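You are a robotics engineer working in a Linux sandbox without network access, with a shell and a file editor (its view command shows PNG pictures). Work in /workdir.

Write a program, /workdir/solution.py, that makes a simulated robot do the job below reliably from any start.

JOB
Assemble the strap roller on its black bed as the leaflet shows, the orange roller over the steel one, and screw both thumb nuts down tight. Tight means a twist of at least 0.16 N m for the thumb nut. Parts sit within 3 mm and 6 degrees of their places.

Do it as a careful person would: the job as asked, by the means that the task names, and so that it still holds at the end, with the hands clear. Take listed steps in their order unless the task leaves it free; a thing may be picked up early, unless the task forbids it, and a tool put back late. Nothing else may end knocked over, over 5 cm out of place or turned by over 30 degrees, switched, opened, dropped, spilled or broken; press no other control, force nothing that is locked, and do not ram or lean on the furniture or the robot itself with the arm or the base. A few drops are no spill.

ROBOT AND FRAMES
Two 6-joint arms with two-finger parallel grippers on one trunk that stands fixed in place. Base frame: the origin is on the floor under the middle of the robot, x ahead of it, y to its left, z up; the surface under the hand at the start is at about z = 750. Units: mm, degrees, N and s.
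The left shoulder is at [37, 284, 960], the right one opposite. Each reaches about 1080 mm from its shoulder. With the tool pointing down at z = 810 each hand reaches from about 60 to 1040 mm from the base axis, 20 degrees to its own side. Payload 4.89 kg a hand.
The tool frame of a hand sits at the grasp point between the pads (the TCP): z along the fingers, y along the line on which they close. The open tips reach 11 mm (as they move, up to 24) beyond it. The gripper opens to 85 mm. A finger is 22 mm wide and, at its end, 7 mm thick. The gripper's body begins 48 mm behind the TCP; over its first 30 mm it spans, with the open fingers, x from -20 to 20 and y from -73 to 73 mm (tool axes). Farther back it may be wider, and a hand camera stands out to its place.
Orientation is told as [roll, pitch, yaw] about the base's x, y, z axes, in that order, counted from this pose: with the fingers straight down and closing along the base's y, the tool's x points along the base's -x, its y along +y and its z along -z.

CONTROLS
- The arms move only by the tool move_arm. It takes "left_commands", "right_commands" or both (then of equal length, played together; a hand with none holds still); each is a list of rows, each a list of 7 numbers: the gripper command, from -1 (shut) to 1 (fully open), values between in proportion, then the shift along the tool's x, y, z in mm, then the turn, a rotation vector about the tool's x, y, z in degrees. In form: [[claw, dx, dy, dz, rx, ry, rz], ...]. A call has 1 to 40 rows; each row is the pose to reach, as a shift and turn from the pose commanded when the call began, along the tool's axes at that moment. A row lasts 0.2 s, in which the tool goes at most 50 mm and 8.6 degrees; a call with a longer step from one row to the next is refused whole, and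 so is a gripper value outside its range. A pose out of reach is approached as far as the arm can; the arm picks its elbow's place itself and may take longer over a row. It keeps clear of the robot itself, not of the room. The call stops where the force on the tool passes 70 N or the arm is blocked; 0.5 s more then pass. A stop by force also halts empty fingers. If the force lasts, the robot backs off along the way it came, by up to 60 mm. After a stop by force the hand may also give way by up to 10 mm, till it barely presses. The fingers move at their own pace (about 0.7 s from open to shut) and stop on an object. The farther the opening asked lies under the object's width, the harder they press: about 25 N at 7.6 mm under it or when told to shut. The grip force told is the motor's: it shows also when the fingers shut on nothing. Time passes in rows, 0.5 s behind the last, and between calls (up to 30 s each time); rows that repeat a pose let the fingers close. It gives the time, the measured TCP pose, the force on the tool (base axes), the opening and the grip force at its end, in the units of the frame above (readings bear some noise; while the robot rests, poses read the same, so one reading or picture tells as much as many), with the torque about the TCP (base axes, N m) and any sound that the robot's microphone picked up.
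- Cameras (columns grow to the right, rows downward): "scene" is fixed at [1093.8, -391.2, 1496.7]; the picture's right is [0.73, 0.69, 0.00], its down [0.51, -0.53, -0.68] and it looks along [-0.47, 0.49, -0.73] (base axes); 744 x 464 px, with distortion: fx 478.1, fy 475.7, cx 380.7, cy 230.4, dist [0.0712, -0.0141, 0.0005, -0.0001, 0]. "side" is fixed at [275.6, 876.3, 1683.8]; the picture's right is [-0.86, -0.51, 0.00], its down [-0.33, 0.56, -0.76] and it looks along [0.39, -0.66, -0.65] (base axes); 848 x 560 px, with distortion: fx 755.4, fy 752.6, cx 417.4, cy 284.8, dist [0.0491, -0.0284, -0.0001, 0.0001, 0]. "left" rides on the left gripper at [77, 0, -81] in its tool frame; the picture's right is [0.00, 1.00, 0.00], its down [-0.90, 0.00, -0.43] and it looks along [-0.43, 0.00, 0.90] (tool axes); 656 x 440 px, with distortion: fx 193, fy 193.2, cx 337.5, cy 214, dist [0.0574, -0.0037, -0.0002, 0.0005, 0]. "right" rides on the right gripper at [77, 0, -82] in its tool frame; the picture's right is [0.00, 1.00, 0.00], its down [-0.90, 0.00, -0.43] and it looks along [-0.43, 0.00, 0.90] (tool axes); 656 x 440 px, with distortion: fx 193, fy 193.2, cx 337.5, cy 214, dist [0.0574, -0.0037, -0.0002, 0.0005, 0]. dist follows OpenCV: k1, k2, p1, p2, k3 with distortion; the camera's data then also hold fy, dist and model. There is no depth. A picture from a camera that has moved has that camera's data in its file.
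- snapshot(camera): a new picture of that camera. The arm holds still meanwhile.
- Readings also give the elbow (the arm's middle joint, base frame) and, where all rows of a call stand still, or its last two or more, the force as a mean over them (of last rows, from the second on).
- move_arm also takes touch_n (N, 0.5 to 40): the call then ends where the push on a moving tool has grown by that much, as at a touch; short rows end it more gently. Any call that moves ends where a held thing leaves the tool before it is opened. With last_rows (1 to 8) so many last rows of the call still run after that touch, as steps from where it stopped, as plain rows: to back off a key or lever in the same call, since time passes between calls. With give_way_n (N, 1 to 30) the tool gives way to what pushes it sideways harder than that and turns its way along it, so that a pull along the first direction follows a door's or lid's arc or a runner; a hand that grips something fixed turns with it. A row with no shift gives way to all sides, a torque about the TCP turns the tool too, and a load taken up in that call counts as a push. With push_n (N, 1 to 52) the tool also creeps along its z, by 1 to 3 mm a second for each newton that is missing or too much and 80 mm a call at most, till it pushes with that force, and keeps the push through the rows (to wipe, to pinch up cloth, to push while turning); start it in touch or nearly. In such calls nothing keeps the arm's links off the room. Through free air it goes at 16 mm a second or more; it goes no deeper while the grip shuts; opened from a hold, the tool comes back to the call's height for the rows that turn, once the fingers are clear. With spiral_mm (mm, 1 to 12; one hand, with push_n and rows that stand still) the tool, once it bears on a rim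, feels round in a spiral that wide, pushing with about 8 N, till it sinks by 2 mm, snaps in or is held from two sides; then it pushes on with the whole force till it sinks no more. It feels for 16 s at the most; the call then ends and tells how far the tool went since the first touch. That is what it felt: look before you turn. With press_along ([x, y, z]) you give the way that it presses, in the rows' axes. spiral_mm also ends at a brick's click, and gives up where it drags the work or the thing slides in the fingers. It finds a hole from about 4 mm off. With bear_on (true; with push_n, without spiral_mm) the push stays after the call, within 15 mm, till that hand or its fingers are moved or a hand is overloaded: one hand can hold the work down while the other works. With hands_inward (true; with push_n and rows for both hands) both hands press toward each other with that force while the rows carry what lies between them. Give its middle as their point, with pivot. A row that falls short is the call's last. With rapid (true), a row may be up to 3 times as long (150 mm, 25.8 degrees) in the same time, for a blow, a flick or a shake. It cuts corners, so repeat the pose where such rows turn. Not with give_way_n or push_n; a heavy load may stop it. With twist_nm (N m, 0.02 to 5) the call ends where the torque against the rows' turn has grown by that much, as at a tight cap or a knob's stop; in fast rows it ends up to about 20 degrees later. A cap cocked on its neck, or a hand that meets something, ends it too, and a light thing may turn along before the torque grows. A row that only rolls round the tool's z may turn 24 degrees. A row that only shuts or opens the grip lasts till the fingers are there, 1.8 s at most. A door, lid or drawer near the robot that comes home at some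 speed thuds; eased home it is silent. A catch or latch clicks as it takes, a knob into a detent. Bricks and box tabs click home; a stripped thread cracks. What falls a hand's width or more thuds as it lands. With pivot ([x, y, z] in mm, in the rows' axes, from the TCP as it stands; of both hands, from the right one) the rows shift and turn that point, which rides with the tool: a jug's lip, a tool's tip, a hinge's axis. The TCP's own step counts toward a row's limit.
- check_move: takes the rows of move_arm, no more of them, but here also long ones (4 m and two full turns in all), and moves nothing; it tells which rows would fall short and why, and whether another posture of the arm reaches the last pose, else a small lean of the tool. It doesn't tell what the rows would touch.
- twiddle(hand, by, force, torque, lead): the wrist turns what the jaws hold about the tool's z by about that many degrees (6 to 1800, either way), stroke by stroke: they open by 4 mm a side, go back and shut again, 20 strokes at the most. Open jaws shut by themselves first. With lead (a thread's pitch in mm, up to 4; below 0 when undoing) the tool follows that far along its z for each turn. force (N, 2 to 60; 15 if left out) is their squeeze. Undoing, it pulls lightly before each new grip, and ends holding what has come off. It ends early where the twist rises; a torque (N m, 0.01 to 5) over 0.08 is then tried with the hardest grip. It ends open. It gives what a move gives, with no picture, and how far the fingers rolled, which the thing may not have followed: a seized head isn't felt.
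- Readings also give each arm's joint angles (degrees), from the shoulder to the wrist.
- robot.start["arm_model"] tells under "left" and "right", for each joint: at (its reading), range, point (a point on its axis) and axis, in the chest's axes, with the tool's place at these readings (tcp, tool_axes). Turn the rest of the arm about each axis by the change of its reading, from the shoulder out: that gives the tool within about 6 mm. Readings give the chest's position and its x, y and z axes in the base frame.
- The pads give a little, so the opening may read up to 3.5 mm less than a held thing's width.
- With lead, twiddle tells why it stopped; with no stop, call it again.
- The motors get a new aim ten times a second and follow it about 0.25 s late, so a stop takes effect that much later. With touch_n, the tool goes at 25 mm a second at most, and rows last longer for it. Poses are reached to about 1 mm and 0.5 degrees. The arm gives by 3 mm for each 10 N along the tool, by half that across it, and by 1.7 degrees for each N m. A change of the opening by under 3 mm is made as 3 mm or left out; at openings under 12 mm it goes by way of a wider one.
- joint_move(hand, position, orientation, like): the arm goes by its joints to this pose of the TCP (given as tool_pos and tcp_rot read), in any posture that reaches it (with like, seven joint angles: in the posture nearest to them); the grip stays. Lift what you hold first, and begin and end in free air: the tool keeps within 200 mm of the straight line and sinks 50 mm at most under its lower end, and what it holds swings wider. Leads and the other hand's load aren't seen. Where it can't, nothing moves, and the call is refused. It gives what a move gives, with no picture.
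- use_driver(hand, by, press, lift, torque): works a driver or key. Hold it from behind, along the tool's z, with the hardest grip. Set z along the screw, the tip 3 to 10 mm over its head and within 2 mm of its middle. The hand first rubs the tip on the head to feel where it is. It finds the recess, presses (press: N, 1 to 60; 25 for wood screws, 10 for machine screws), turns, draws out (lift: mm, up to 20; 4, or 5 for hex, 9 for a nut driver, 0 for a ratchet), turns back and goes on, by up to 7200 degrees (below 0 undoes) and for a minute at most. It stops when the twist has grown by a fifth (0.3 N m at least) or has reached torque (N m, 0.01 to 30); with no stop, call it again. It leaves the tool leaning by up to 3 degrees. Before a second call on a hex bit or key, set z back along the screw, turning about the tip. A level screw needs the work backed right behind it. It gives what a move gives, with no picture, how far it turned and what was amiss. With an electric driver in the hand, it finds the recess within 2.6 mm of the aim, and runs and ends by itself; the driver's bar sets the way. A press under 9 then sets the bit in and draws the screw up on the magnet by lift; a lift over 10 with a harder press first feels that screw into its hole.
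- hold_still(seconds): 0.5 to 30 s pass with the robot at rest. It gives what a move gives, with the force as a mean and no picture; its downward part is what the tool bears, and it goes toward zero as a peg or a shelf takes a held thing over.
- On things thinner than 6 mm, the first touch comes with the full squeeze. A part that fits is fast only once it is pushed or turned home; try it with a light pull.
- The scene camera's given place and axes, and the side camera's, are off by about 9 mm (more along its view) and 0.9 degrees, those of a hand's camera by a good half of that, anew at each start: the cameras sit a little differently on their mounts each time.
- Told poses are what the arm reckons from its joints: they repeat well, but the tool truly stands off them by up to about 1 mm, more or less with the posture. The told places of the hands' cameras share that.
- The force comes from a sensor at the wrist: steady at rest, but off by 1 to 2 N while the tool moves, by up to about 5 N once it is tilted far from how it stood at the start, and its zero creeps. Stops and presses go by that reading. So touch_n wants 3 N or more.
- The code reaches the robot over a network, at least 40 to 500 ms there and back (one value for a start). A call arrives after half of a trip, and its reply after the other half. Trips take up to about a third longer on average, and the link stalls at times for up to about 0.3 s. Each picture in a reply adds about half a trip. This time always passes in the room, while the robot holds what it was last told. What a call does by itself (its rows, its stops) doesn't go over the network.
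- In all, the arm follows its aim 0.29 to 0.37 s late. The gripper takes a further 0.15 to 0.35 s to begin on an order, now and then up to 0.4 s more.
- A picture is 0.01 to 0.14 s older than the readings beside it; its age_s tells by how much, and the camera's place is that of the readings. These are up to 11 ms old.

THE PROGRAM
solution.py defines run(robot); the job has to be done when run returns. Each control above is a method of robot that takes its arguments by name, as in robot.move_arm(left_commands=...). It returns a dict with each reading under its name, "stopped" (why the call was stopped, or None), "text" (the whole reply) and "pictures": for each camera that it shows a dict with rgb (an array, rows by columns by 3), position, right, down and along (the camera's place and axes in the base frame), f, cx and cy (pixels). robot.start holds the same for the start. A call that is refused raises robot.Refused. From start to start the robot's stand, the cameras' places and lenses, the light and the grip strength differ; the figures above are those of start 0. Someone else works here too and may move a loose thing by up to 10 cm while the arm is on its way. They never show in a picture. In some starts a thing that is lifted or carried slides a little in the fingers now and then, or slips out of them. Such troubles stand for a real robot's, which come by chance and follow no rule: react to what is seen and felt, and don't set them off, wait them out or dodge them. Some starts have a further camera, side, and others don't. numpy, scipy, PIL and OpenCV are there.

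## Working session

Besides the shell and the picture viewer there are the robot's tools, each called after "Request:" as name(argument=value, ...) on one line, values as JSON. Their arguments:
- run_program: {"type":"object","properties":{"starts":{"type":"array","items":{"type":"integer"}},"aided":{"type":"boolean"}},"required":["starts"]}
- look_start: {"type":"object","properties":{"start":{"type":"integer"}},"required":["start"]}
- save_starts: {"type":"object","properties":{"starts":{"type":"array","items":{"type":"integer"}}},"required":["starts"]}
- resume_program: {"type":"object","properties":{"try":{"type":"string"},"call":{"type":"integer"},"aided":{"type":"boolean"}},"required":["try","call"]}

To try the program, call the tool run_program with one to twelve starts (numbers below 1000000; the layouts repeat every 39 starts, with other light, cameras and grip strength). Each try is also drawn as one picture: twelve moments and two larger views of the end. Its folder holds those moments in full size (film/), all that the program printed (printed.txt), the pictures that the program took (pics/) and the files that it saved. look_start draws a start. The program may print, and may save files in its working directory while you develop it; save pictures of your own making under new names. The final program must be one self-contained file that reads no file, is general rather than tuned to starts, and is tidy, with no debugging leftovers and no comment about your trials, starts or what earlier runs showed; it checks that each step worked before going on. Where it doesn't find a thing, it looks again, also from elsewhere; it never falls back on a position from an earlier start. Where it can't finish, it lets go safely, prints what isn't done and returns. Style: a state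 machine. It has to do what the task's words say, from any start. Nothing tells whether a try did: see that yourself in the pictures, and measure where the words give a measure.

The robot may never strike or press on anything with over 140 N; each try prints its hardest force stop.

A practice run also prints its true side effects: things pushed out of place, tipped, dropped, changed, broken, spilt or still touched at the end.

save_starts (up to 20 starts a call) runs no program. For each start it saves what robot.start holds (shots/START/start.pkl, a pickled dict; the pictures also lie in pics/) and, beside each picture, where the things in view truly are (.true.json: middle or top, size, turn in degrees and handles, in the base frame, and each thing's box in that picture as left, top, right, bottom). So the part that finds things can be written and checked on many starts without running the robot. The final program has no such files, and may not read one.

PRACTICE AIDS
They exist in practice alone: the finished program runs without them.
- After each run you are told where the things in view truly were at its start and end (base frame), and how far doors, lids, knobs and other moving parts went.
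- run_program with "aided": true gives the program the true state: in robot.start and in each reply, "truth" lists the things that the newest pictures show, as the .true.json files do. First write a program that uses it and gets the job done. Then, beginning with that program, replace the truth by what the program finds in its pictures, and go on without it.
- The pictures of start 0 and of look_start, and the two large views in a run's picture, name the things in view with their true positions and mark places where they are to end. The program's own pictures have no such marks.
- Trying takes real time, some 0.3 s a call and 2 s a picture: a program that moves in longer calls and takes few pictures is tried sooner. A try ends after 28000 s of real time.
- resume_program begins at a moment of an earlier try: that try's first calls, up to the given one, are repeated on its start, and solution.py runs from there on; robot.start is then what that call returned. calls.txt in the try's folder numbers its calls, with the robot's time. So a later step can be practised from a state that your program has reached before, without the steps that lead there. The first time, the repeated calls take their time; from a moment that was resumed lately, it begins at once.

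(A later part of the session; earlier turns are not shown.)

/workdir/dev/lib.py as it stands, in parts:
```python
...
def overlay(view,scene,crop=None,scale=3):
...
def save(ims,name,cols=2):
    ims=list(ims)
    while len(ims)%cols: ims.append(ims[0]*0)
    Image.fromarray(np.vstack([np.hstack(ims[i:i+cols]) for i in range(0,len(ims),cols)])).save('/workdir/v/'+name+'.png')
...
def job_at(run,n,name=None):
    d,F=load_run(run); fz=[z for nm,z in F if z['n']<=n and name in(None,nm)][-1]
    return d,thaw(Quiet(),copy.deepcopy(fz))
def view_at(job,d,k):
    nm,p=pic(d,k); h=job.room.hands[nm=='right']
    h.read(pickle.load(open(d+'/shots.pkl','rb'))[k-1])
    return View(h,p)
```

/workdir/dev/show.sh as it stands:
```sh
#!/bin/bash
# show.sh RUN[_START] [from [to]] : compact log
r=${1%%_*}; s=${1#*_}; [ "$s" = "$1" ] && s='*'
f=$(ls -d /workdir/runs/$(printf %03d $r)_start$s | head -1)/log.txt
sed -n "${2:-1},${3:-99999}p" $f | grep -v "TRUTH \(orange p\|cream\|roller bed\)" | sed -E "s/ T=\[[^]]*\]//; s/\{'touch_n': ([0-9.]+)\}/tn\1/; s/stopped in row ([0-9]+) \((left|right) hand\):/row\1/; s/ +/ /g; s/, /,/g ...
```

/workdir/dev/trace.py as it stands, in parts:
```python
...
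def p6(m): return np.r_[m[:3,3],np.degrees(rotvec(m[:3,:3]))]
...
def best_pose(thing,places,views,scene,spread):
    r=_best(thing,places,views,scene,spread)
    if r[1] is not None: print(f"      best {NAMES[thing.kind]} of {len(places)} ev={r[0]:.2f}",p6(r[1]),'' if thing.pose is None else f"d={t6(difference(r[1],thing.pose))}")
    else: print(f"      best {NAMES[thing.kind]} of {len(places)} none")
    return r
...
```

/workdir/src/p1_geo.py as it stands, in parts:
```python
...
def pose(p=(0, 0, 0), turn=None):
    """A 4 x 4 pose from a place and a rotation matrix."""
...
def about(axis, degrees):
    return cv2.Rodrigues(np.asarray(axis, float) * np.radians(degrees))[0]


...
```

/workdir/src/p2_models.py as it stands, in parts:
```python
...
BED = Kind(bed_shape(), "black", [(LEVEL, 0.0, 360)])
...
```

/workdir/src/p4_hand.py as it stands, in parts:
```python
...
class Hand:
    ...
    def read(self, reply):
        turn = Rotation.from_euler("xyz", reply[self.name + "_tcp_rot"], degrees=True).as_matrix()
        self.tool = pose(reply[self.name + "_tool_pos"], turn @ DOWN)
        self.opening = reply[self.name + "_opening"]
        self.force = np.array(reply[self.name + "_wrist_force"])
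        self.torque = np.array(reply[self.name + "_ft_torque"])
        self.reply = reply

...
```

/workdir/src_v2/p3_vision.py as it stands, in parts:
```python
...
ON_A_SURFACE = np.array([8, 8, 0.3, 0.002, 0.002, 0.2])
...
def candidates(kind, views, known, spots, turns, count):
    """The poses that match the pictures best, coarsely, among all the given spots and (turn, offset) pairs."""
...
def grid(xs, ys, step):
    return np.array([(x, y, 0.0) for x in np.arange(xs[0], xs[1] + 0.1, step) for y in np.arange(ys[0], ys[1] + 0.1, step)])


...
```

```bash
cd /workdir && dev/show.sh 18_2 | grep -v "^ #[0-9]* t=.*move. [lr] n=[0-9]* p=.*o=[0-9.]* $\|TRUTH leaflet" | sed -n 1,215p | cut -c1-170
```

```text
== survey [left cheek] #0 t=0
 #1 t=2.4 move r n=8 p=[429.8,-379.2,1100.4] r=[0.0,-0.2,0.0] F=[0.5,0.1,-0.6] o=85.3 
 #2 t=4.0 move l n=4 p=[600.1,80.3,1044.1] r=[0.1,-14.7,0.0] F=[-0.7,-0.3,0.5] o=85.3 
 #4 pic 1 left [600.0,80.4,1044.1] [-0.5,-0.3,0.9]
 best bed of 5 ev=0.78 [764.09 52.98 778.05 0. -0.03 0.03] 
 #5 t=7.9 move l n=6 p=[702.3,54.0,949.8] r=[0.2,-25.0,0.0] F=[-0.3,-1.4,1.5] o=85.3 
 #7 pic 2 left [702.3,54.0,950.0] [-0.4,-1.4,1.6]
 best bed of 5 ev=0.76 [761.53 53.2 778.91 0.01 -0.05 0.12] d=[-2.56 0.22 4.91 0.01 -0.05 0.09]
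 #8 t=13.4 move l n=16 p=[761.2,53.7,967.9] r=[0.0,0.1,90.0] F=[-0.3,0.3,0.2] o=85.3 
 #10 pic 3 left [761.2,53.8,968.0] [-0.2,0.2,0.3]
 best bed of 5 ev=0.73 [762.57 56.21 773.86 -0.05 0.01 -0.14] d=[ 0.62 3.19 -0.24 -0.05 0.01 -0.28]
 #11 t=18.8 move l n=15 p=[783.4,54.6,966.3] r=[0.1,7.9,0.2] F=[0.0,0.7,0.8] o=85.3 
 #13 pic 4 left [783.3,54.6,966.2] [0.1,0.7,0.6]
 best bed of 5 ev=0.70 [760.31 54.75 774.16 -0. 0.06 -0.08] d=[-0.3 -0.36 -0.03 0. 0.07 0.01]
 #14 t=24.2 move l n=15 p=[759.5,53.3,967.7] r=[0.2,-0.2,-90.1] F=[0.2,0.0,0.1] o=85.3 
 #16 pic 5 left [759.7,53.4,967.6] [0.1,0.2,0.0]
 best bed of 5 ev=0.76 [760.36 54.83 775.1 0.04 0.07 0.19] d=[-0.11 -0.27 0.79 0.05 0.07 0.25]
 #17 t=29.8 move l n=16 p=[429.6,380.2,1099.8] r=[-0.2,0.0,-0.1] F=[0.2,-0.2,0.3] o=85.3 
 #18 t=33.8 move r n=15 p=[698.3,55.5,952.1] r=[-0.2,-24.7,0.2] F=[-0.3,-0.5,0.6] o=85.3 
 #20 pic 6 right [698.5,55.2,952.2] [-0.1,-0.4,0.7]
 best bed of 5 ev=0.77 [764.62 58.19 774.97 0.04 -0.03 -0.1 ] d=[ 4.2 3.27 0.58 0.04 -0.05 -0.13]
 #21 t=39.4 move r n=16 p=[757.5,58.9,963.9] r=[0.1,-0.1,90.1] F=[-0.2,0.0,0.3] o=85.3 
 #23 pic 7 right [757.6,58.8,964.0] [-0.3,-0.1,0.2]
 best bed of 5 ev=0.77 [760.26 54.77 774.21 -0.05 -0.04 -0.24] d=[-0.16 -0.18 -0.23 -0.06 -0.08 -0.23]
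 #24 t=44.8 move r n=15 p=[776.0,52.4,963.1] r=[2.4,4.7,0.2] F=[0.4,-0.2,0.1] o=85.3 
 #26 pic 8 right [776.0,52.6,962.7] [0.2,-0.1,0.4]
 best bed of 5 ev=0.73 [759.73 54.74 774.7 0.02 0.03 -0.08] d=[-0.64 -0.19 0.23 0. -0.01 -0.02]
 #27 t=50.1 move r n=15 p=[763.6,52.0,963.6] r=[0.0,0.2,-90.0] F=[0.4,-0.1,0.5] o=85.3 
 #29 pic 9 right [763.6,52.0,963.6] [0.4,0.1,0.0]
 best bed of 5 ev=0.76 [760.21 55.16 775.67 0.05 0.06 0. ] d=[-0.08 0.2 1.03 0.03 0.01 0.09]
 CAL 1.6s bed [760.2 54.98 775.05 0.06 0.1 -0.05] board [760.45 55.59 774.14 0.02 0.04 0. ] [array([ 1.63,-2.98,1.81,0.24,0.07,0.08]),array([-3.2 ,-1.57,-3.13,0.22,0.02,-
 #30 t=55.9 move r n=16 p=[429.9,-380.3,1099.7] r=[0.0,0.0,-0.1] F=[0.5,0.1,0.1] o=85.3 
 #31 t=59.1 move l n=12 p=[747.5,195.5,921.8] r=[-2.5,-7.5,0.1] F=[-1.0,-0.2,1.2] o=85.3 
 #33 pic 10 left [747.5,195.8,922.1] [-0.8,-0.4,1.2]
 #34 t=62.8 move l n=7 p=[753.0,65.0,960.6] r=[0.1,0.1,0.1] F=[-0.6,0.2,0.4] o=85.3 
 #36 pic 11 left [753.0,65.3,960.5] [-0.5,0.4,0.3]
 #37 t=67.8 move l n=14 p=[429.8,379.8,1100.1] r=[0.0,0.0,0.1] F=[-0.3,0.4,0.4] o=85.3 
 #38 t=72.3 move r n=14 p=[756.0,-56.7,956.5] r=[0.0,0.0,-0.2] F=[-0.2,-0.2,0.0] o=85.3 
 #40 pic 12 right [756.0,-56.7,956.6] [-0.1,0.0,-0.1]
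 #41 t=76.4 move r n=5 p=[766.2,-180.8,918.7] r=[0.1,0.1,0.4] F=[0.4,0.2,0.2] o=85.3 
 #43 pic 13 right [766.2,-180.8,918.8] [0.5,0.2,0.4]
 #44 t=79.7 move r n=5 p=[766.4,-305.7,919.1] r=[0.2,0.0,0.4] F=[0.8,0.4,0.1] o=85.3 
 #46 pic 14 right [766.4,-305.5,919.1] [0.4,0.5,0.1]
 best cheek of 6 ev=0.73 [805.35 -76.86 811.97 0.03 -0.01 -89.92] 
 best cheek of 0 none
 best cheek of 6 ev=0.71 [805.82 205.2 811.89 0.01 0.06 0.37] 
 best cheek of 0 none
 best rubber of 6 ev=0.67 [ 757.57 -179.96 792.87 -0.08 0.09 179.62] 
 best rubber of 0 none
 best pad of 6 ev=0.66 [723.62 205.15 788.63 -0.08 0.06 177.52] 
 best pad of 0 none
 best pad of 6 ev=0.61 [723.27 -71.68 788.52 0.03 0.03 -0.29] 
 best pad of 0 none
 best nut of 4 ev=0.70 [ 817.63 -275.55 782.55 0.03 0.05 1.08] 
 best nut of 0 none
 best nut of 4 ev=0.70 [ 817.85 -335.78 782.4 0.03 0.04 -0.85] 
 best nut of 0 none
 best guide of 6 ev=0.71 [ 730.47 -325.36 797.72 -0.06 0.05 90.05] 
 best guide of 0 none
 best steel of 6 ev=0.60 [ 817.65 -180.16 792.82 0.07 -0.02 -179.76] 
 best steel of 0 none
 best bridge of 6 ev=0.72 [ 705.45 -190.03 788.14 0.11 -0.01 -0.02] 
 best bridge of 0 none
 CAL 11.4s bed [760.22 55.15 774.86 0.06 0.1 -0.05] board [760.25 55.18 774.18 0.03 0.04 -0.02] [array([ 2.21,-2.8 ,1.94,0.32,-0.04,0.07]),array([-2.72,-1.65,-3.06,0.27,-
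 cheek [805.21 -76.99 811.73 -0.02 -0.05 -90.03]
 cheek [805.36 205.12 812. -0.01 0.02 -0.11]
 steel [ 817.35 -180.28 792.68 0.06 -0.02 -179.86]
 rubber [ 757.42 -179.95 792.76 -0.08 0.31 179.63]
 pad [723.44 205.27 788.78 -0.08 0.07 178. ]
 pad [723.13 -71.94 788.55 0.02 0. -0.4 ]
 bridge [ 705.17 -190.05 788.19 0.19 -0.05 0. ]
 nut [ 817.29 -275.55 782.61 0.06 0.05 3.06]
 nut [ 817.35 -335.73 782.51 0.05 0.05 -0.94]
 guide [ 730.05 -325.15 797.81 -0.09 0.05 89.83]
== choose [left cheek] #46 t=80.8
 PLAN left cheek left w42.0 cost 2.0 lean 7 8 seat=True target [772.38 109.08 836.89 0.06 0.1 -0.05] 0.3s
== approach [left cheek] #46 t=80.8
 #47 t=95.8 move r n=12 p=[429.8,-380.3,1100.7] r=[0.1,0.0,0.3] F=[0.6,-0.2,-0.1] o=85.3 
 #48 t=99.8 move l n=16 p=[804.8,191.5,904.4] r=[-0.2,7.4,-90.1] F=[-0.6,0.8,0.7] o=58.4 
 #50 pic 15 left [804.7,191.5,904.5] [-0.5,0.9,1.0]
 best cheek of 1 ev=0.74 [804.84 205.02 812.02 0. -0. -0.45] d=[-0.52 -0.1 0.02 0.02 -0.02 -0.33]
 best cheek of 1 ev=0.75 [804.84 205.02 812.02 0. -0. -0.45] d=[ 0. 0. 0. 0. -0. -0.]
 best pad of 1 ev=0.64 [722.56 205.1 788.78 -0.08 0.07 179.5 ] d=[-0.88 -0.17 -0. -0. -0. 1.5 ]
 #51 t=102.3 move l n=1 p=[804.8,191.5,904.6] r=[-0.2,7.4,-90.6] F=[-0.9,0.4,0.6] o=58.4 
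== make_room [left cheek] #51 t=102.3
== grasp [left cheek] #51 t=102.3
 #52 t=105.9 move l n=14 tn5.0 p=[804.8,199.3,850.4] r=[-0.2,7.3,-90.6] F=[-0.5,0.2,0.4] o=58.4 
 #53 t=108.1 move l n=2 p=[805.0,199.2,850.5] r=[-0.1,7.4,-90.6] F=[-0.3,0.0,0.2] o=42.0 
 #54 t=109.9 move l n=5 tn15.0 p=[805.3,198.5,875.2] r=[-0.1,7.3,-90.6] F=[-0.3,-0.3,-2.3] o=42.0 
== carry [left cheek] #54 t=109.9
 #55 t=116.4 move l n=28 p=[772.6,62.6,1009.6] r=[-0.2,7.3,-90.1] F=[-0.6,0.0,-2.5] o=42.0 
== align [left cheek] #55 t=116.4
 #57 pic 16 left [772.7,62.6,1009.7] [-0.7,0.0,-2.5]
 TRUTH slotted cheek (773.0,68.0,970.0) 90.0 0
 TRUTH strap guide (730.0,-325.0,798.0) 0.0 0
 best cheek of 1 ev=0.74 [ 0.73 -0.22 38.88 122.96 123.93 7.82] d=[-0.08 -0.22 -0.03 -0.03 0.07 0.59]
 best cheek of 3 ev=0.74 [ 0.73 -0.22 38.88 122.96 123.93 7.82] d=[-0.08 -0.22 -0.03 -0.03 0.07 0.59]
 best bed of 1 ev=0.75 [759.81 54.87 774.18 0.01 0. -0.14] d=[-0.41 -0.28 -0.67 -0.05 -0.1 -0.09]
 #58 t=120.1 move l n=7 p=[772.3,103.4,997.8] r=[-0.1,7.2,-89.5] F=[-1.2,-0.6,-1.3] o=42.0 
 #59 t=121.1 move l n=1 p=[772.3,103.4,997.8] r=[-0.1,7.2,-89.5] F=[-1.0,-0.5,-1.4] o=42.0 
 settled err [ 0.08 0.25 0.14 -0.15 0.04 0.2 ]
== lower [left cheek] #59 t=121.1
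 #60 t=129.9 move l n=40 tn5.0 p=[772.8,103.2,925.4] r=[-0.1,7.2,-89.6] F=[-0.2,0.2,-1.7] o=42.0 
 #61 t=136.8 move l n=31 tn5.0 p=[772.8,103.7,875.6] r=[-0.1,7.2,-89.6] F=[-0.2,0.0,-1.6] o=42.0 row31 TOUCH
 height 0.92 off [ 0.55 0.45 0.92 -0.15 0.04 0.1 ]
== release [left cheek] #61 t=136.8
 #62 t=138.4 move l n=2 p=[772.9,103.7,875.7] r=[-0.1,7.2,-89.5] F=[-0.1,-0.3,0.6] o=51.7 
 #63 t=140.4 move l n=6 p=[772.4,96.4,929.4] r=[-0.1,7.2,-89.6] F=[-0.5,0.1,-0.4] o=51.7 
== check [left cheek] #63 t=140.4
 #65 pic 17 left [772.5,96.5,929.7] [-0.3,-0.1,-0.3]
 TRUTH slotted cheek (772.0,109.0,836.0) 91.0 0
 best bed of 1 ev=0.65 [760.19 54.61 774.18 0. 0.01 0.07] d=[ 0.39 -0.27 -0.01 -0.01 0.01 0.21]
 best cheek of 1 ev=0.77 [772.72 109.47 837.51 -0.27 -0.12 0.11] d=[ 0.25 0.18 0.39 -0.13 -0.16 0.15]
 CHECK left cheek off [ 0.65 0.23 0.03 -0.1 0.02 0.38] seated True
== choose [right cheek] #65 t=141.6
 PLAN right cheek left w42.0 cost 1.8 lean 0 0 seat=True target [ 772.27 0.62 836.17 -0.01 0. -179.93] 0.2s
== approach [right cheek] #65 t=141.6
 #66 t=147.3 move l n=22 p=[800.7,-76.6,905.1] r=[-0.2,0.1,-0.1] F=[-0.7,0.4,0.4] o=57.5 
 #68 pic 18 left [800.8,-76.6,904.9] [-0.9,0.2,0.1]
 best cheek of 1 ev=0.71 [805.34 -76.73 811.76 -0.02 -0.04 -89.85] d=[0.13 0.26 0.03 0. 0.01 0.19]
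 best cheek of 1 ev=0.71 [805.34 -76.73 811.76 -0.02 -0.03 -89.84] d=[-0. 0. 0. 0. 0. 0.01]
 best steel of 1 ev=0.65 [ 816.77 -179.75 792.67 0.06 -0.02 -179.43] d=[-0.57 0.53 -0.01 -0. -0. 0.43]
 best rubber of 1 ev=0.74 [ 757.37 -179.54 792.77 -0.08 0.32 179.56] d=[-0.04 0.41 0.01 -0. 0. -0.07]
 best pad of 1 ev=0.67 [722.58 -71.17 788.55 0.02 0. 0.17] d=[-0.55 0.77 -0. -0. -0. 0.57]
 best bridge of 1 ev=0.76 [ 705.08 -189.67 788.21 0.19 -0.05 0.05] d=[-0.09 0.38 0.02 -0. 0. 0.05]
 #69 t=149.9 move l n=1 p=[800.8,-76.6,904.9] r=[-0.2,0.1,-0.1] F=[-0.7,0.4,0.4] o=57.5 
== make_room [right cheek] #69 t=149.9
== grasp [right cheek] #69 t=149.9
 #70 t=153.5 move l n=14 tn5.0 p=[801.3,-76.8,849.7] r=[-0.2,0.1,-0.1] F=[-0.4,-0.1,0.6] o=57.5 
 #71 t=155.8 move l n=2 p=[801.4,-76.8,849.8] r=[-0.2,0.1,0.1] F=[-0.4,-0.1,0.7] o=42.0 
 #72 t=157.6 move l n=5 tn15.0 p=[801.0,-76.7,874.6] r=[-0.2,0.1,0.1] F=[-0.5,0.2,-2.3] o=42.0 
== carry [right cheek] #72 t=157.6
 #73 t=164.0 move l n=28 p=[773.0,-35.5,1008.6] r=[0.0,-0.1,-90.0] F=[-0.8,-0.4,-2.6] o=42.0 
== align [right cheek] #73 t=164.0
 #75 pic 19 left [772.9,-35.5,1008.5] [-0.8,-0.4,-2.4]
 TRUTH slotted cheek (773.0,-40.0,970.0) -90.0 0
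 best cheek of 1 ev=0.74 [ -4.35 -0.01 37.9 126.97 -127.49 0.63] d=[-0.34 -0.01 -0.14 -0.17 -0.13 -0.18]
 best cheek of 3 ev=0.74 [ -5.03 -0.08 38.65 126.61 -127.17 -0.06] d=[-1.02 -0.08 0.62 -0.19 0.52 -0.2 ]
 best bed of 1 ev=0.75 [760.38 54.95 774.19 -0. 0.01 -0.33] d=[ 0.19 0.34 0.02 -0.01 0. -0.4 ]
 #76 t=167.8 move l n=7 p=[772.8,5.2,996.6] r=[-0.5,0.1,-90.5] F=[-0.7,-0.4,-0.7] o=42.0 
 #77 t=168.8 move l n=1 p=[772.8,5.1,996.5] r=[-0.5,0.1,-90.5] F=[-0.6,-0.3,-0.8] o=42.0 
 #78 t=169.9 move l n=2 p=[771.7,4.7,997.4] r=[-0.3,0.6,-90.5] F=[-0.5,0.5,-1.4] o=42.0 
 settled err [-0.64 -0.37 0.29 0.36 -0.04 0.06]
== lower [right cheek] #78 t=169.9
 #79 t=178.7 move l n=40 tn5.0 p=[772.5,5.1,925.2] r=[-0.3,0.6,-90.5] F=[0.0,-1.0,-1.4] o=42.0 
 #80 t=185.4 move l n=31 tn5.0 p=[772.3,4.8,877.8] r=[-0.3,0.5,-90.5] F=[-0.1,0.9,-0.4] o=42.0 row30 TOUCH
 height 3.67 off [-0. -0.1 3.67 0.26 -0.04 0.06]
== lower [right cheek] #80 t=185.4
 #81 t=187.1 move l n=5 tn5.0 p=[772.2,5.1,877.4] r=[-0.3,0.6,-90.5] F=[0.0,0.9,-0.9] o=42.0 row5 TOUCH
 height 3.26 off [-0.1 0.27 3.26 0.36 -0.04 0.06]
== release [right cheek] #81 t=187.1
 #82 t=188.7 move l n=2 p=[772.2,5.1,877.5] r=[-0.3,0.6,-90.5] F=[-0.2,1.1,1.1] o=51.7 
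 #83 t=190.7 move l n=6 p=[772.2,4.6,932.4] r=[-0.3,0.6,-90.5] F=[-0.4,-0.4,0.1] o=51.7 
== check [right cheek] #83 t=190.7
 #85 pic 20 left [772.2,4.5,932.4] [-0.3,-0.2,-0.1]
 TRUTH slotted cheek (772.0,1.0,836.0) -90.0 0
 best bed of 1 ev=0.74 [760.51 54.75 774.28 0.01 0.01 -0.17] d=[ 0.14 -0.2 0.09 0.02 0. 0.16]
 best cheek of 1 ev=0.72 [772.15 1.9 837.83 -0.2 0.21 179.85] d=[ 0.2 0.75 -1.63 -0.49 -0.09 0.11]
 CHECK right cheek off [ 0.07 0.11 0.05 -0.08 -0.05 0.22] seated True
== choose [steel roller] #85 t=191.8
 PLAN steel roller left w30.0 cost 5.1 lean 18 3 seat=True target [772.62 55.13 825.28 0.01 0.01 -0.17] 2.1s
== approach [steel roller] #85 t=191.8
 #86 t=197.3 move l n=11 p=[795.1,-176.6,860.6] r=[18.2,-2.9,-90.7] F=[0.1,-0.8,1.2] o=34.9 
 #88 pic 21 left [795.0,-176.6,860.6] [-0.1,-0.9,1.1]
 best steel of 1 ev=0.69 [ 817.28 -179.74 792.86 -0.06 0.09 179.62] d=[-0.06 0.54 0.18 -0.04 0. -0.52]
 best steel of 1 ev=0.70 [ 817.28 -179.72 792.88 -0.06 0.1 179.64] d=[-0.01 0.02 0.02 -0. 0. 0.02]
 best pad of 1 ev=0.69 [722.54 -71.68 788.55 0.02 0. -0.05] d=[-0.59 0.25 -0. -0. -0. 0.35]
 best nut of 1 ev=0.71 [ 817.24 -276.11 782.61 0.06 0.05 3.42] d=[-0.06 -0.56 -0. -0. -0. 0.36]
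 #89 t=199.7 move l n=1 p=[795.5,-175.9,860.4] r=[18.3,-2.9,-91.2] F=[-0.5,-1.2,0.9] o=34.9 
== make_room [steel roller] #89 t=199.7
 #90 t=202.9 move l n=12 tn5.0 p=[809.5,-178.3,818.0] r=[18.2,-2.9,-91.2] F=[-0.6,-1.2,1.4] o=34.9 
 #91 t=204.5 move l n=2 p=[809.4,-178.4,818.0] r=[18.2,-2.9,-91.2] F=[-0.9,-1.6,1.6] o=46.8 
 #92 t=206.7 move l n=7 p=[809.4,-178.2,817.9] r=[18.2,-2.9,-91.2] F=[0.2,-1.3,1.2] o=46.8 
 #93 t=208.3 move l n=2 p=[809.4,-178.1,817.9] r=[18.2,-2.9,-91.2] F=[0.2,-1.4,1.4] o=34.9 
== grasp [steel roller] #93 t=208.3
 #94 t=209.7 move l n=3 tn5.0 p=[812.1,-178.9,808.6] r=[18.2,-2.9,-91.2] F=[0.0,-1.2,1.9] o=34.9 
 #95 t=211.3 move l n=2 p=[812.1,-178.9,808.7] r=[18.2,-2.9,-91.3] F=[-0.3,-1.4,1.2] o=30.0 
 #96 t=213.1 move l n=5 tn15.0 p=[812.5,-178.5,833.4] r=[18.2,-2.9,-91.2] F=[-0.5,-1.3,-2.8] o=30.0 
== carry [steel roller] #96 t=213.1
 #97 t=218.8 move l n=24 p=[772.9,56.4,940.8] r=[-0.2,-2.9,-90.2] F=[-0.7,0.1,-2.1] o=30.0 
== align [steel roller] #97 t=218.8
 #99 pic 22 left [772.9,56.2,940.7] [-0.9,0.2,-2.2]
 TRUTH steel roller (773.0,55.0,922.0) -171.0 87
 best steel of 1 ev=0.59 [ 0.36 -0.09 17.3 -126.88 -126.76 0.73] d=[ 0.28 -0.09 0.61 -0.01 -2.2 -0.06]
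 best steel of 3 ev=0.61 [ -0.02 -0.04 18.52 126.74 126.83 1.4 ] d=[-0.1 -0.04 1.83 0.01 -4.12 0.03]
 best bed of 1 ev=0.73 [760.2 55.15 774.27 0.08 0. -0.21] d=[-0.31 0.4 -0.01 0.07 -0.01 -0.04]
 #100 t=222.2 move l n=5 p=[772.8,55.2,909.1] r=[0.1,-0.8,-90.2] F=[0.1,0.6,-3.2] o=30.0 
 #101 t=223.2 move l n=1 p=[772.8,55.2,909.3] r=[0.1,-0.8,-90.2] F=[-0.1,0.7,-3.1] o=30.0 
 settled err [ 0.39 -0.21 -0.27 -0.1 0.02 -0.05]
== lower [steel roller] #101 t=223.2
 #102 t=231.6 move l n=40 tn5.0 p=[772.6,55.5,844.3] r=[0.1,-0.7,-90.2] F=[-0.6,-0.6,-1.8] o=30.0 row38 TOUCH
 height 1.73 off [ 0.18 0.09 1.73 0. 0.02 -0.05]
== release [steel roller] #102 t=231.6
 #103 t=233.2 move l n=2 p=[772.6,55.6,844.3] r=[0.1,-0.7,-90.2] F=[-0.7,-0.2,0.2] o=40.3 
 #104 t=235.2 move l n=6 p=[772.5,55.9,899.0] r=[0.0,-0.7,-90.2] F=[-0.9,-0.1,-0.3] o=40.3 
== check [steel roller] #104 t=235.2
 #106 pic 23 left [772.6,55.8,899.1] [-1.0,-0.2,-0.3]
 TRUTH steel roller (772.0,55.0,825.0) 180.0 90
 best bed of 1 ev=0.73 [760.33 55.22 774.56 0. 0.01 -0.07] d=[ 0.11 -0.3 0.28 -0.08 0.01 0.03]
 best steel of 1 ev=0.49 [772.27 56.19 826.36 0.56 0.04 -0.23] d=[-0.27 0.55 -0.64 0.47 0.02 -0.08]
 CHECK steel roller off [-0.01 -0. 0.22 -0.05 0.01 -0.13] seated True
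== choose [orange roller] #106 t=236.4
 PLAN orange roller right w30.0 cost 0.8 lean 0 0 seat=True target [772.48 55.33 855.55 0. 0.01 -0.07] 0.1s
== approach [orange roller] #106 t=236.4
 #107 t=241.4 move l n=19 p=[430.2,379.6,1099.7] r=[-0.1,-0.2,0.0] F=[-0.1,0.0,0.1] o=40.3 
 #108 t=245.4 move r n=16 p=[755.7,-177.7,862.2] r=[0.1,0.2,90.1] F=[0.2,0.0,0.1] o=46.4 
 #110 pic 24 right [755.7,-177.8,862.0] [0.0,0.2,0.4]
 best rubber of 1 ev=0.67 [ 756.97 -180.25 792.88 -0.09 0.26 179.91] d=[-0.45 -0.31 0.12 0.04 -0. 0.28]
 best rubber of 1 ev=0.68 [ 756.97 -180.25 792.89 -0.09 0.25 179.92] d=[ 0. 0. 0.01 0. -0. 0.01]
 best pad of 1 ev=0.68 [723.18 -71.95 788.56 0.02 0. 3.96] d=[ 0.05 -0.01 0. 0. 0. 4.36]
 best nut of 1 ev=0.68 [ 817.22 -275.08 782.62 0.06 0.05 5.28] d=[-0.07 0.47 0. -0. -0. 2.22]
 #111 t=247.9 move r n=1 p=[757.0,-179.7,862.0] r=[0.0,0.1,89.9] F=[-0.1,0.0,0.0] o=46.4 
== make_room [orange roller] #111 t=247.9
== grasp [orange roller] #111 t=247.9
 #112 t=251.5 move r n=14 tn5.0 p=[757.1,-179.6,806.2] r=[0.0,0.1,89.9] F=[0.4,0.2,0.1] o=46.0 
```

```bash
cd /workdir && ls runs/018_start1/pics | head -20; python3 -c "
from PIL import Image
import glob,numpy as np
fs=sorted(glob.glob('runs/018_start1/pics/*.png')); fs=[f for f in fs if not f.split('/')[-1].startswith('000')][:4]
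ims=[np.array(Image.open(f).convert('RGB'))[::-1,::-1] for f in fs]
Image.fromarray(np.vstack([np.hstack(ims[:2]),np.hstack(ims[2:])])).save('v/a.png')"
```

```text
000_left.json
000_left.png
000_right.json
000_right.png
000_scene.json
000_scene.png
000_side.json
000_side.png
005_left.json
005_left.png
010_right.json
010_right.png
015_left.json
015_left.png
019_left.json
019_left.png
022_left.json
022_left.png
027_right.json
027_right.png
```

View /workdir/v/a.png

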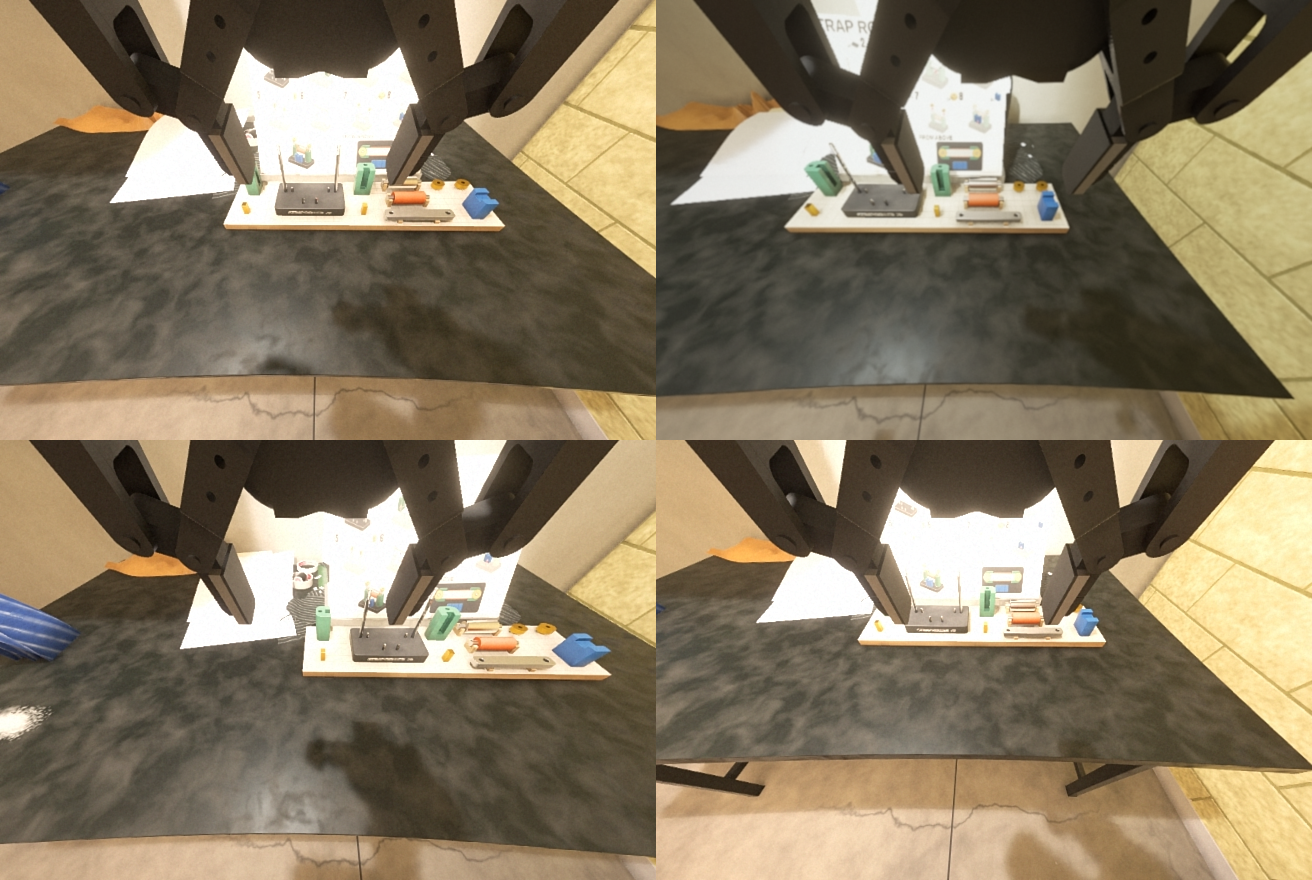

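```bash
cd /workdir && cat > dev/t13.py <<'E'
exec(open('/workdir/dev/lib.py').read())
d,job=job_at('18_1',0); rm=job.room
v=view_at(job,d,1); print(v.image[200:215:5,330:360:6])
spots=grid((620,1020),(-220,380),4)+774*Z
pl=candidates(BED,[v],[],spots,[(about(Z,h),0*Z) for h in np.arange(-30,30,3)],8)
for p in pl: print(p6(p)); best_pose(rm.bed,[p],[v],rm.things,ON_A_SURFACE*[1,1,10,1,1,1])
s,p=best_pose(rm.bed,[pose([860,105,774])],[v],rm.things,ON_A_SURFACE*[1,1,10,1,1,1])
rm.bed.pose=pose([860,105,774]); a=overlay(v,[rm.bed],(280,190,410,300),7)
rm.bed.pose=p; b=overlay(v,[rm.bed],(280,190,410,300),7)
save([a,b],'a')
E
python3 dev/t13.py;  dev/show.sh 18_2 | grep -v "TRUTH leaflet" | sed -n '/== carry .orange/,/PLAN none/p' | cut -c1-190
```

```text
[[[ 88.51  80.59  65.65]
  [ 99.13  89.08  74.33]
  [ 90.86  82.74  68.62]
  [ 86.48  77.55  64.37]
  [ 82.44  76.21  61.83]]

 [[ 86.76  78.19  62.85]
  [ 92.34  81.82  67.32]
  [ 75.66  67.79  55.29]
  [ 78.56  71.41  57.33]
  [ 79.04  71.26  57.32]]

 [[156.06 120.05  78.88]
  [150.93 115.11  75.25]
  [146.18 110.22  71.51]
  [141.26 107.47  69.73]
  [137.81 104.86  66.79]]]
[836. 100. 774.   0.   0.   3.]
      best bed of 1 ev=0.38 [840.31  99.45 770.96  -0.05   0.02   0.72] 
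[836. 100. 774.   0.   0.  -3.]
      best bed of 1 ev=0.36 [838.51  99.   772.38  -0.05   0.02  -0.15] 
[836.  96. 774.   0.   0.  -6.]
      best bed of 1 ev=0.37 [840.39  95.89 771.17   0.05   0.02  -1.98] 
[832. 100. 774.   0.   0. -12.]
      best bed of 1 ev=0.30 [833.43  99.01 773.03   0.01  -0.   -13.36] 
[832.  96. 774.   0.   0.   9.]
      best bed of 1 ev=0.36 [839.75  97.61 768.47  -0.03   0.02   6.38] 
[832. 100. 774.   0.   0.   6.]
      best bed of 1 ev=0.37 [840.4   99.21 770.45  -0.05   0.02   1.7 ] 
[812.  92. 774.   0.   0.  12.]
      best bed of 1 ev=0.30 [817.12  92.66 769.39   0.03   0.01   9.94] 
[816.  64. 774.   0.   0.  -3.]
      best bed of 1 ev=0.26 [812.63  60.44 774.59   0.01   0.    -0.73] 
      best bed of 1 ev=0.66 [865.44  98.23 769.67  -0.02   0.    -0.08] 
== carry [orange roller] #114 t=254.9
 #115 t=260.2 move r n=22 p=[773.0,55.2,939.0] r=[-0.2,-0.2,89.9] F=[0.1,0.0,-0.9] o=29.6 
== align [orange roller] #115 t=260.2
 #117 pic 25 right [773.0,55.2,938.6] [0.0,0.4,-1.1]
 TRUTH slotted cheek (773.0,109.0,836.0) 91.0 0
 TRUTH rubber roller (773.0,55.0,925.0) 20.0 90
 best rubber of 1 ev=0.66 [ 0.13 0.07 12.99 -126.52 126.62 -1.46] d=[-0.48 0.07 -0.33 -0.01 -1.33 -0.04]
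 best rubber of 3 ev=0.65 [ 0.55 -0. 12.46 -126.59 126.91 -1.07] d=[-0.05 -0. -0.86 -0.01 -0.97 -0.14]
 best bed of 1 ev=0.71 [760.05 55.16 774.24 -0.01 0.03 -0.15] d=[-0.27 -0.06 -0.32 -0.02 0.01 -0.09]
 #118 t=263.6 move r n=5 p=[773.2,55.3,905.9] r=[-0.1,1.0,89.9] F=[0.4,0.0,-1.2] o=29.6 
 #119 t=264.6 move r n=1 p=[773.2,55.3,906.0] r=[-0.1,1.0,89.9] F=[-0.1,-0.2,-1.0] o=29.6 
 #120 t=265.8 move r n=2 p=[772.3,56.2,905.1] r=[0.2,1.4,89.4] F=[0.1,0.1,-1.2] o=29.6 
 settled err [-0.03 0.52 -0.12 -0.02 0.13 -0.4 ]
== lower [orange roller] #120 t=265.8
 #121 t=271.2 move r n=23 tn5.0 p=[772.1,55.4,868.6] r=[0.1,1.1,89.5] F=[0.1,-1.1,0.1] o=29.6 row23 TOUCH
 height 0.38 off [-0.24 -0.22 0.38 0.28 0.03 -0.3 ]
== release [orange roller] #121 t=271.2
 #122 t=272.9 move r n=2 p=[771.7,55.7,868.7] r=[-0.1,1.8,89.5] F=[0.2,-0.1,-0.2] o=39.9 
 #123 t=274.8 move r n=6 p=[771.8,57.6,923.2] r=[-0.1,1.8,89.5] F=[0.4,-0.4,-0.7] o=39.9 
== check [orange roller] #123 t=274.8
 #125 pic 26 right [771.8,57.6,923.2] [0.6,-0.1,-0.5]
 TRUTH rubber roller (772.0,55.0,855.0) 171.0 90
 best bed of 1 ev=0.72 [760.12 55.36 774.29 0. 0.02 -0.09] d=[ 0.17 0.26 0.05 0.02 -0.01 0.07]
 best rubber of 1 ev=0.75 [772.25 54.77 855.52 0.11 0.06 -0.54] d=[ 0.24 -0.26 -0.09 -0.16 0. -0.08]
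 CHECK orange roller off [ 0.05 -0.18 0.02 0.05 -0.01 -0.21] seated True
== choose [left pressure pad] #125 t=276.0
 PLAN left pressure pad right w14.0 cost 2.1 lean 7 8 seat=True target [772.78 98.24 876.29 0.03 -0.01 179.91] 0.4s
== approach [left pressure pad] #125 t=276.0
 #126 t=279.8 move r n=11 p=[723.0,195.6,867.5] r=[-0.1,-7.5,88.0] F=[0.4,-0.5,0.2] o=30.0 
 #128 pic 27 right [723.9,195.7,867.8] [0.5,-0.8,0.1]
 best pad of 1 ev=0.73 [723.32 205.14 788.8 -0.08 0.07 179.36] d=[-0.12 -0.13 0.02 0. -0. 1.35]
 best pad of 1 ev=0.73 [723.32 205.14 788.81 -0.08 0.07 179.44] d=[ 0. 0. 0. 0. -0. 0.09]
 #129 t=282.2 move r n=1 p=[723.9,195.7,867.7] r=[-0.2,-7.6,89.0] F=[0.3,-0.6,0.6] o=30.0 
== make_room [left pressure pad] #129 t=282.2
== grasp [left pressure pad] #129 t=282.2
 #130 t=285.8 move r n=14 tn5.0 p=[724.1,203.3,813.1] r=[-0.2,-7.6,89.0] F=[0.2,-0.8,0.4] o=30.0 
 #131 t=287.4 move r n=2 p=[724.1,203.3,813.1] r=[-0.2,-7.6,89.2] F=[0.3,-0.3,0.6] o=14.1 
 #132 t=289.2 move r n=5 tn15.0 p=[723.7,202.8,838.3] r=[-0.2,-7.6,89.2] F=[0.2,-0.1,-0.8] o=14.1 
== carry [left pressure pad] #132 t=289.2
 #133 t=293.5 move r n=17 p=[773.3,95.4,947.7] r=[-0.2,-7.6,89.6] F=[0.3,-0.1,0.5] o=14.1 
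== align [left pressure pad] #133 t=293.5
 #135 pic 28 right [773.2,95.4,947.9] [0.2,-0.2,0.4]
 TRUTH brass pressure pad (773.0,97.0,923.0) -90.0 0
 best pad of 1 ev=0.58 [ 1.14 0.12 24.34 -123.77 -123.34 8.09] d=[-0.27 0.12 0.01 0. -0.31 -0.02]
 best pad of 3 ev=0.57 [ -0.14 0.16 25.91 -123.95 -123.43 7.81] d=[-1.55 0.16 1.59 0.01 -0.56 -0.07]
 best bed of 1 ev=0.75 [760.02 55.08 774.37 0.01 0.01 -0.07] d=[-0.11 -0.28 0.08 0.01 -0.01 0.02]
 #136 t=296.7 move r n=4 p=[773.1,95.6,915.7] r=[-0.2,-7.6,89.6] F=[0.2,-0.2,0.2] o=14.1 
 #137 t=297.7 move r n=1 p=[773.2,95.5,915.7] r=[-0.2,-7.6,89.6] F=[0.5,-0.2,0.2] o=14.1 
 #138 t=298.9 move r n=2 p=[773.2,96.8,915.9] r=[0.0,-7.2,89.6] F=[-0.1,-0.3,-0.1] o=14.1 
 settled err [ 0.51 0.57 0.23 -0.15 0.13 -0.12]
== lower [left pressure pad] #138 t=298.9
 #139 t=301.9 move r n=11 tn5.0 p=[773.3,96.9,900.8] r=[0.0,-7.2,89.6] F=[0.2,-0.6,1.3] o=14.1 row11 TOUCH
 height 0.12 off [ 0.56 0.61 0.12 -0.15 0.13 -0.12]
== release [left pressure pad] #139 t=301.9
 #140 t=303.5 move r n=2 p=[773.3,96.9,900.8] r=[0.0,-7.2,89.6] F=[0.0,-0.4,0.7] o=23.9 
 #141 t=305.5 move r n=6 p=[772.5,89.6,955.4] r=[0.0,-7.2,89.6] F=[0.1,0.2,-0.1] o=23.9 
== check [left pressure pad] #141 t=305.5
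 #143 pic 29 right [772.4,89.7,955.2] [0.2,0.5,-0.4]
 TRUTH brass pressure pad (773.0,98.0,876.0) -90.0 0
 best bed of 1 ev=0.76 [759.93 54.92 774.23 0. 0.02 -0.08] d=[-0.09 -0.13 -0.15 -0.01 0.01 -0. ]
 best pad of 1 ev=0.71 [772.71 98.36 876.23 0.57 0.34 179.42] d=[-0.49 -0.46 -0.28 -0.08 0.23 -0.38]
 CHECK left pressure pad off [ 0.06 0.05 -0.13 -0.03 0.03 -0.2 ] seated True
== choose [right pressure pad] #143 t=306.7
 PLAN right pressure pad left w14.0 cost 1.8 lean 3 3 seat=True target [771.87 12.3 876.22 0. 0.02 -0.08] 0.5s
== approach [right pressure pad] #143 t=306.7
 #144 t=311.7 move r n=17 p=[429.2,-379.4,1098.1] r=[0.1,-0.2,0.0] F=[0.3,0.4,0.4] o=23.9 
 #145 t=316.1 move l n=18 p=[723.9,-69.3,869.2] r=[0.1,-3.3,-90.3] F=[-0.5,-0.3,0.2] o=29.6 
 #147 pic 30 left [723.8,-69.2,869.3] [-0.5,-0.5,0.4]
 best pad of 1 ev=0.67 [722.93 -72.24 788.56 0.02 -0. 0.78] d=[-0.2 -0.3 0.01 0. -0. 1.18]
 best pad of 1 ev=0.67 [722.94 -72.21 788.56 0.02 -0. 0.83] d=[ 0. 0.03 0. 0. -0. 0.05]
 best bridge of 1 ev=0.80 [ 705.14 -190.72 788.2 0.19 -0.05 -0.1 ] d=[-0.03 -0.68 0.01 -0.01 0. -0.1 ]
 #148 t=318.6 move l n=1 p=[722.3,-68.4,867.5] r=[0.0,-2.7,-89.4] F=[0.4,-0.2,0.3] o=29.6 
== make_room [right pressure pad] #148 t=318.6
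== grasp [right pressure pad] #148 t=318.6
 #149 t=322.2 move l n=14 tn5.0 p=[723.3,-70.8,813.0] r=[0.0,-2.8,-89.3] F=[-0.4,0.0,0.8] o=29.6 
 #150 t=323.8 move l n=2 p=[723.3,-70.7,812.9] r=[0.0,-2.8,-89.3] F=[-0.6,0.1,0.8] o=14.1 
 #151 t=325.6 move l n=5 tn15.0 p=[723.3,-70.8,837.8] r=[0.0,-2.8,-89.3] F=[-0.3,0.2,0.0] o=14.1 
== carry [right pressure pad] #151 t=325.6
 #152 t=328.4 move l n=14 p=[759.9,-37.3,943.8] r=[0.1,-2.8,-89.9] F=[-0.3,-0.1,-0.4] o=0.0 row11 the held thing left the tool
 TEXT spin: [100.0,-240.0] | heard: thud | row11 the held thing left the tool; the commanded pose is now the measured one
 TROUBLE Trouble('the part has left the fingers')
right pressure pad: the part has left the fingers
== recover [right pressure pad] #152 t=328.4
 #153 t=330.2 move l n=2 p=[760.0,-37.3,943.9] r=[0.1,-2.8,-89.9] F=[-0.3,-0.3,-0.6] o=18.9 
 #154 t=332.2 move l n=6 p=[759.8,-34.5,998.2] r=[0.0,-2.8,-89.9] F=[-0.6,0.3,-0.1] o=18.9 
== choose [right pressure pad] #154 t=332.2
== search [right pressure pad] #154 t=332.2
 #155 t=336.2 move l n=16 p=[429.3,379.8,1099.6] r=[-0.3,-0.1,-0.1] F=[-1.2,-0.4,0.3] o=18.9 
 #156 t=339.8 move r n=14 p=[756.2,-32.7,956.9] r=[-0.1,-0.1,-34.9] F=[-0.5,-0.3,-0.3] o=85.3 
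 #158 pic 31 right [756.1,-32.8,956.7] [-0.1,0.0,0.1]
 TRUTH brass pressure pad (826.0,-42.0,781.0) -89.0 90
 #159 t=345.1 move r n=15 p=[757.8,-36.2,937.8] r=[0.1,-0.1,35.0] F=[0.1,0.2,0.2] o=85.3 
 #161 pic 32 right [757.8,-36.2,938.1] [0.2,-0.2,0.4]
 best pad of 6 ev=0.55 [825.63 -41.8 781.01 0.5 90.04 -0.46] 
 best pad of 4 ev=0.14 [775.69 11.66 876.12 -0.94 3.56 1.14] 
== choose [right pressure pad] #161 t=346.2
 PLAN none right pressure pad
```

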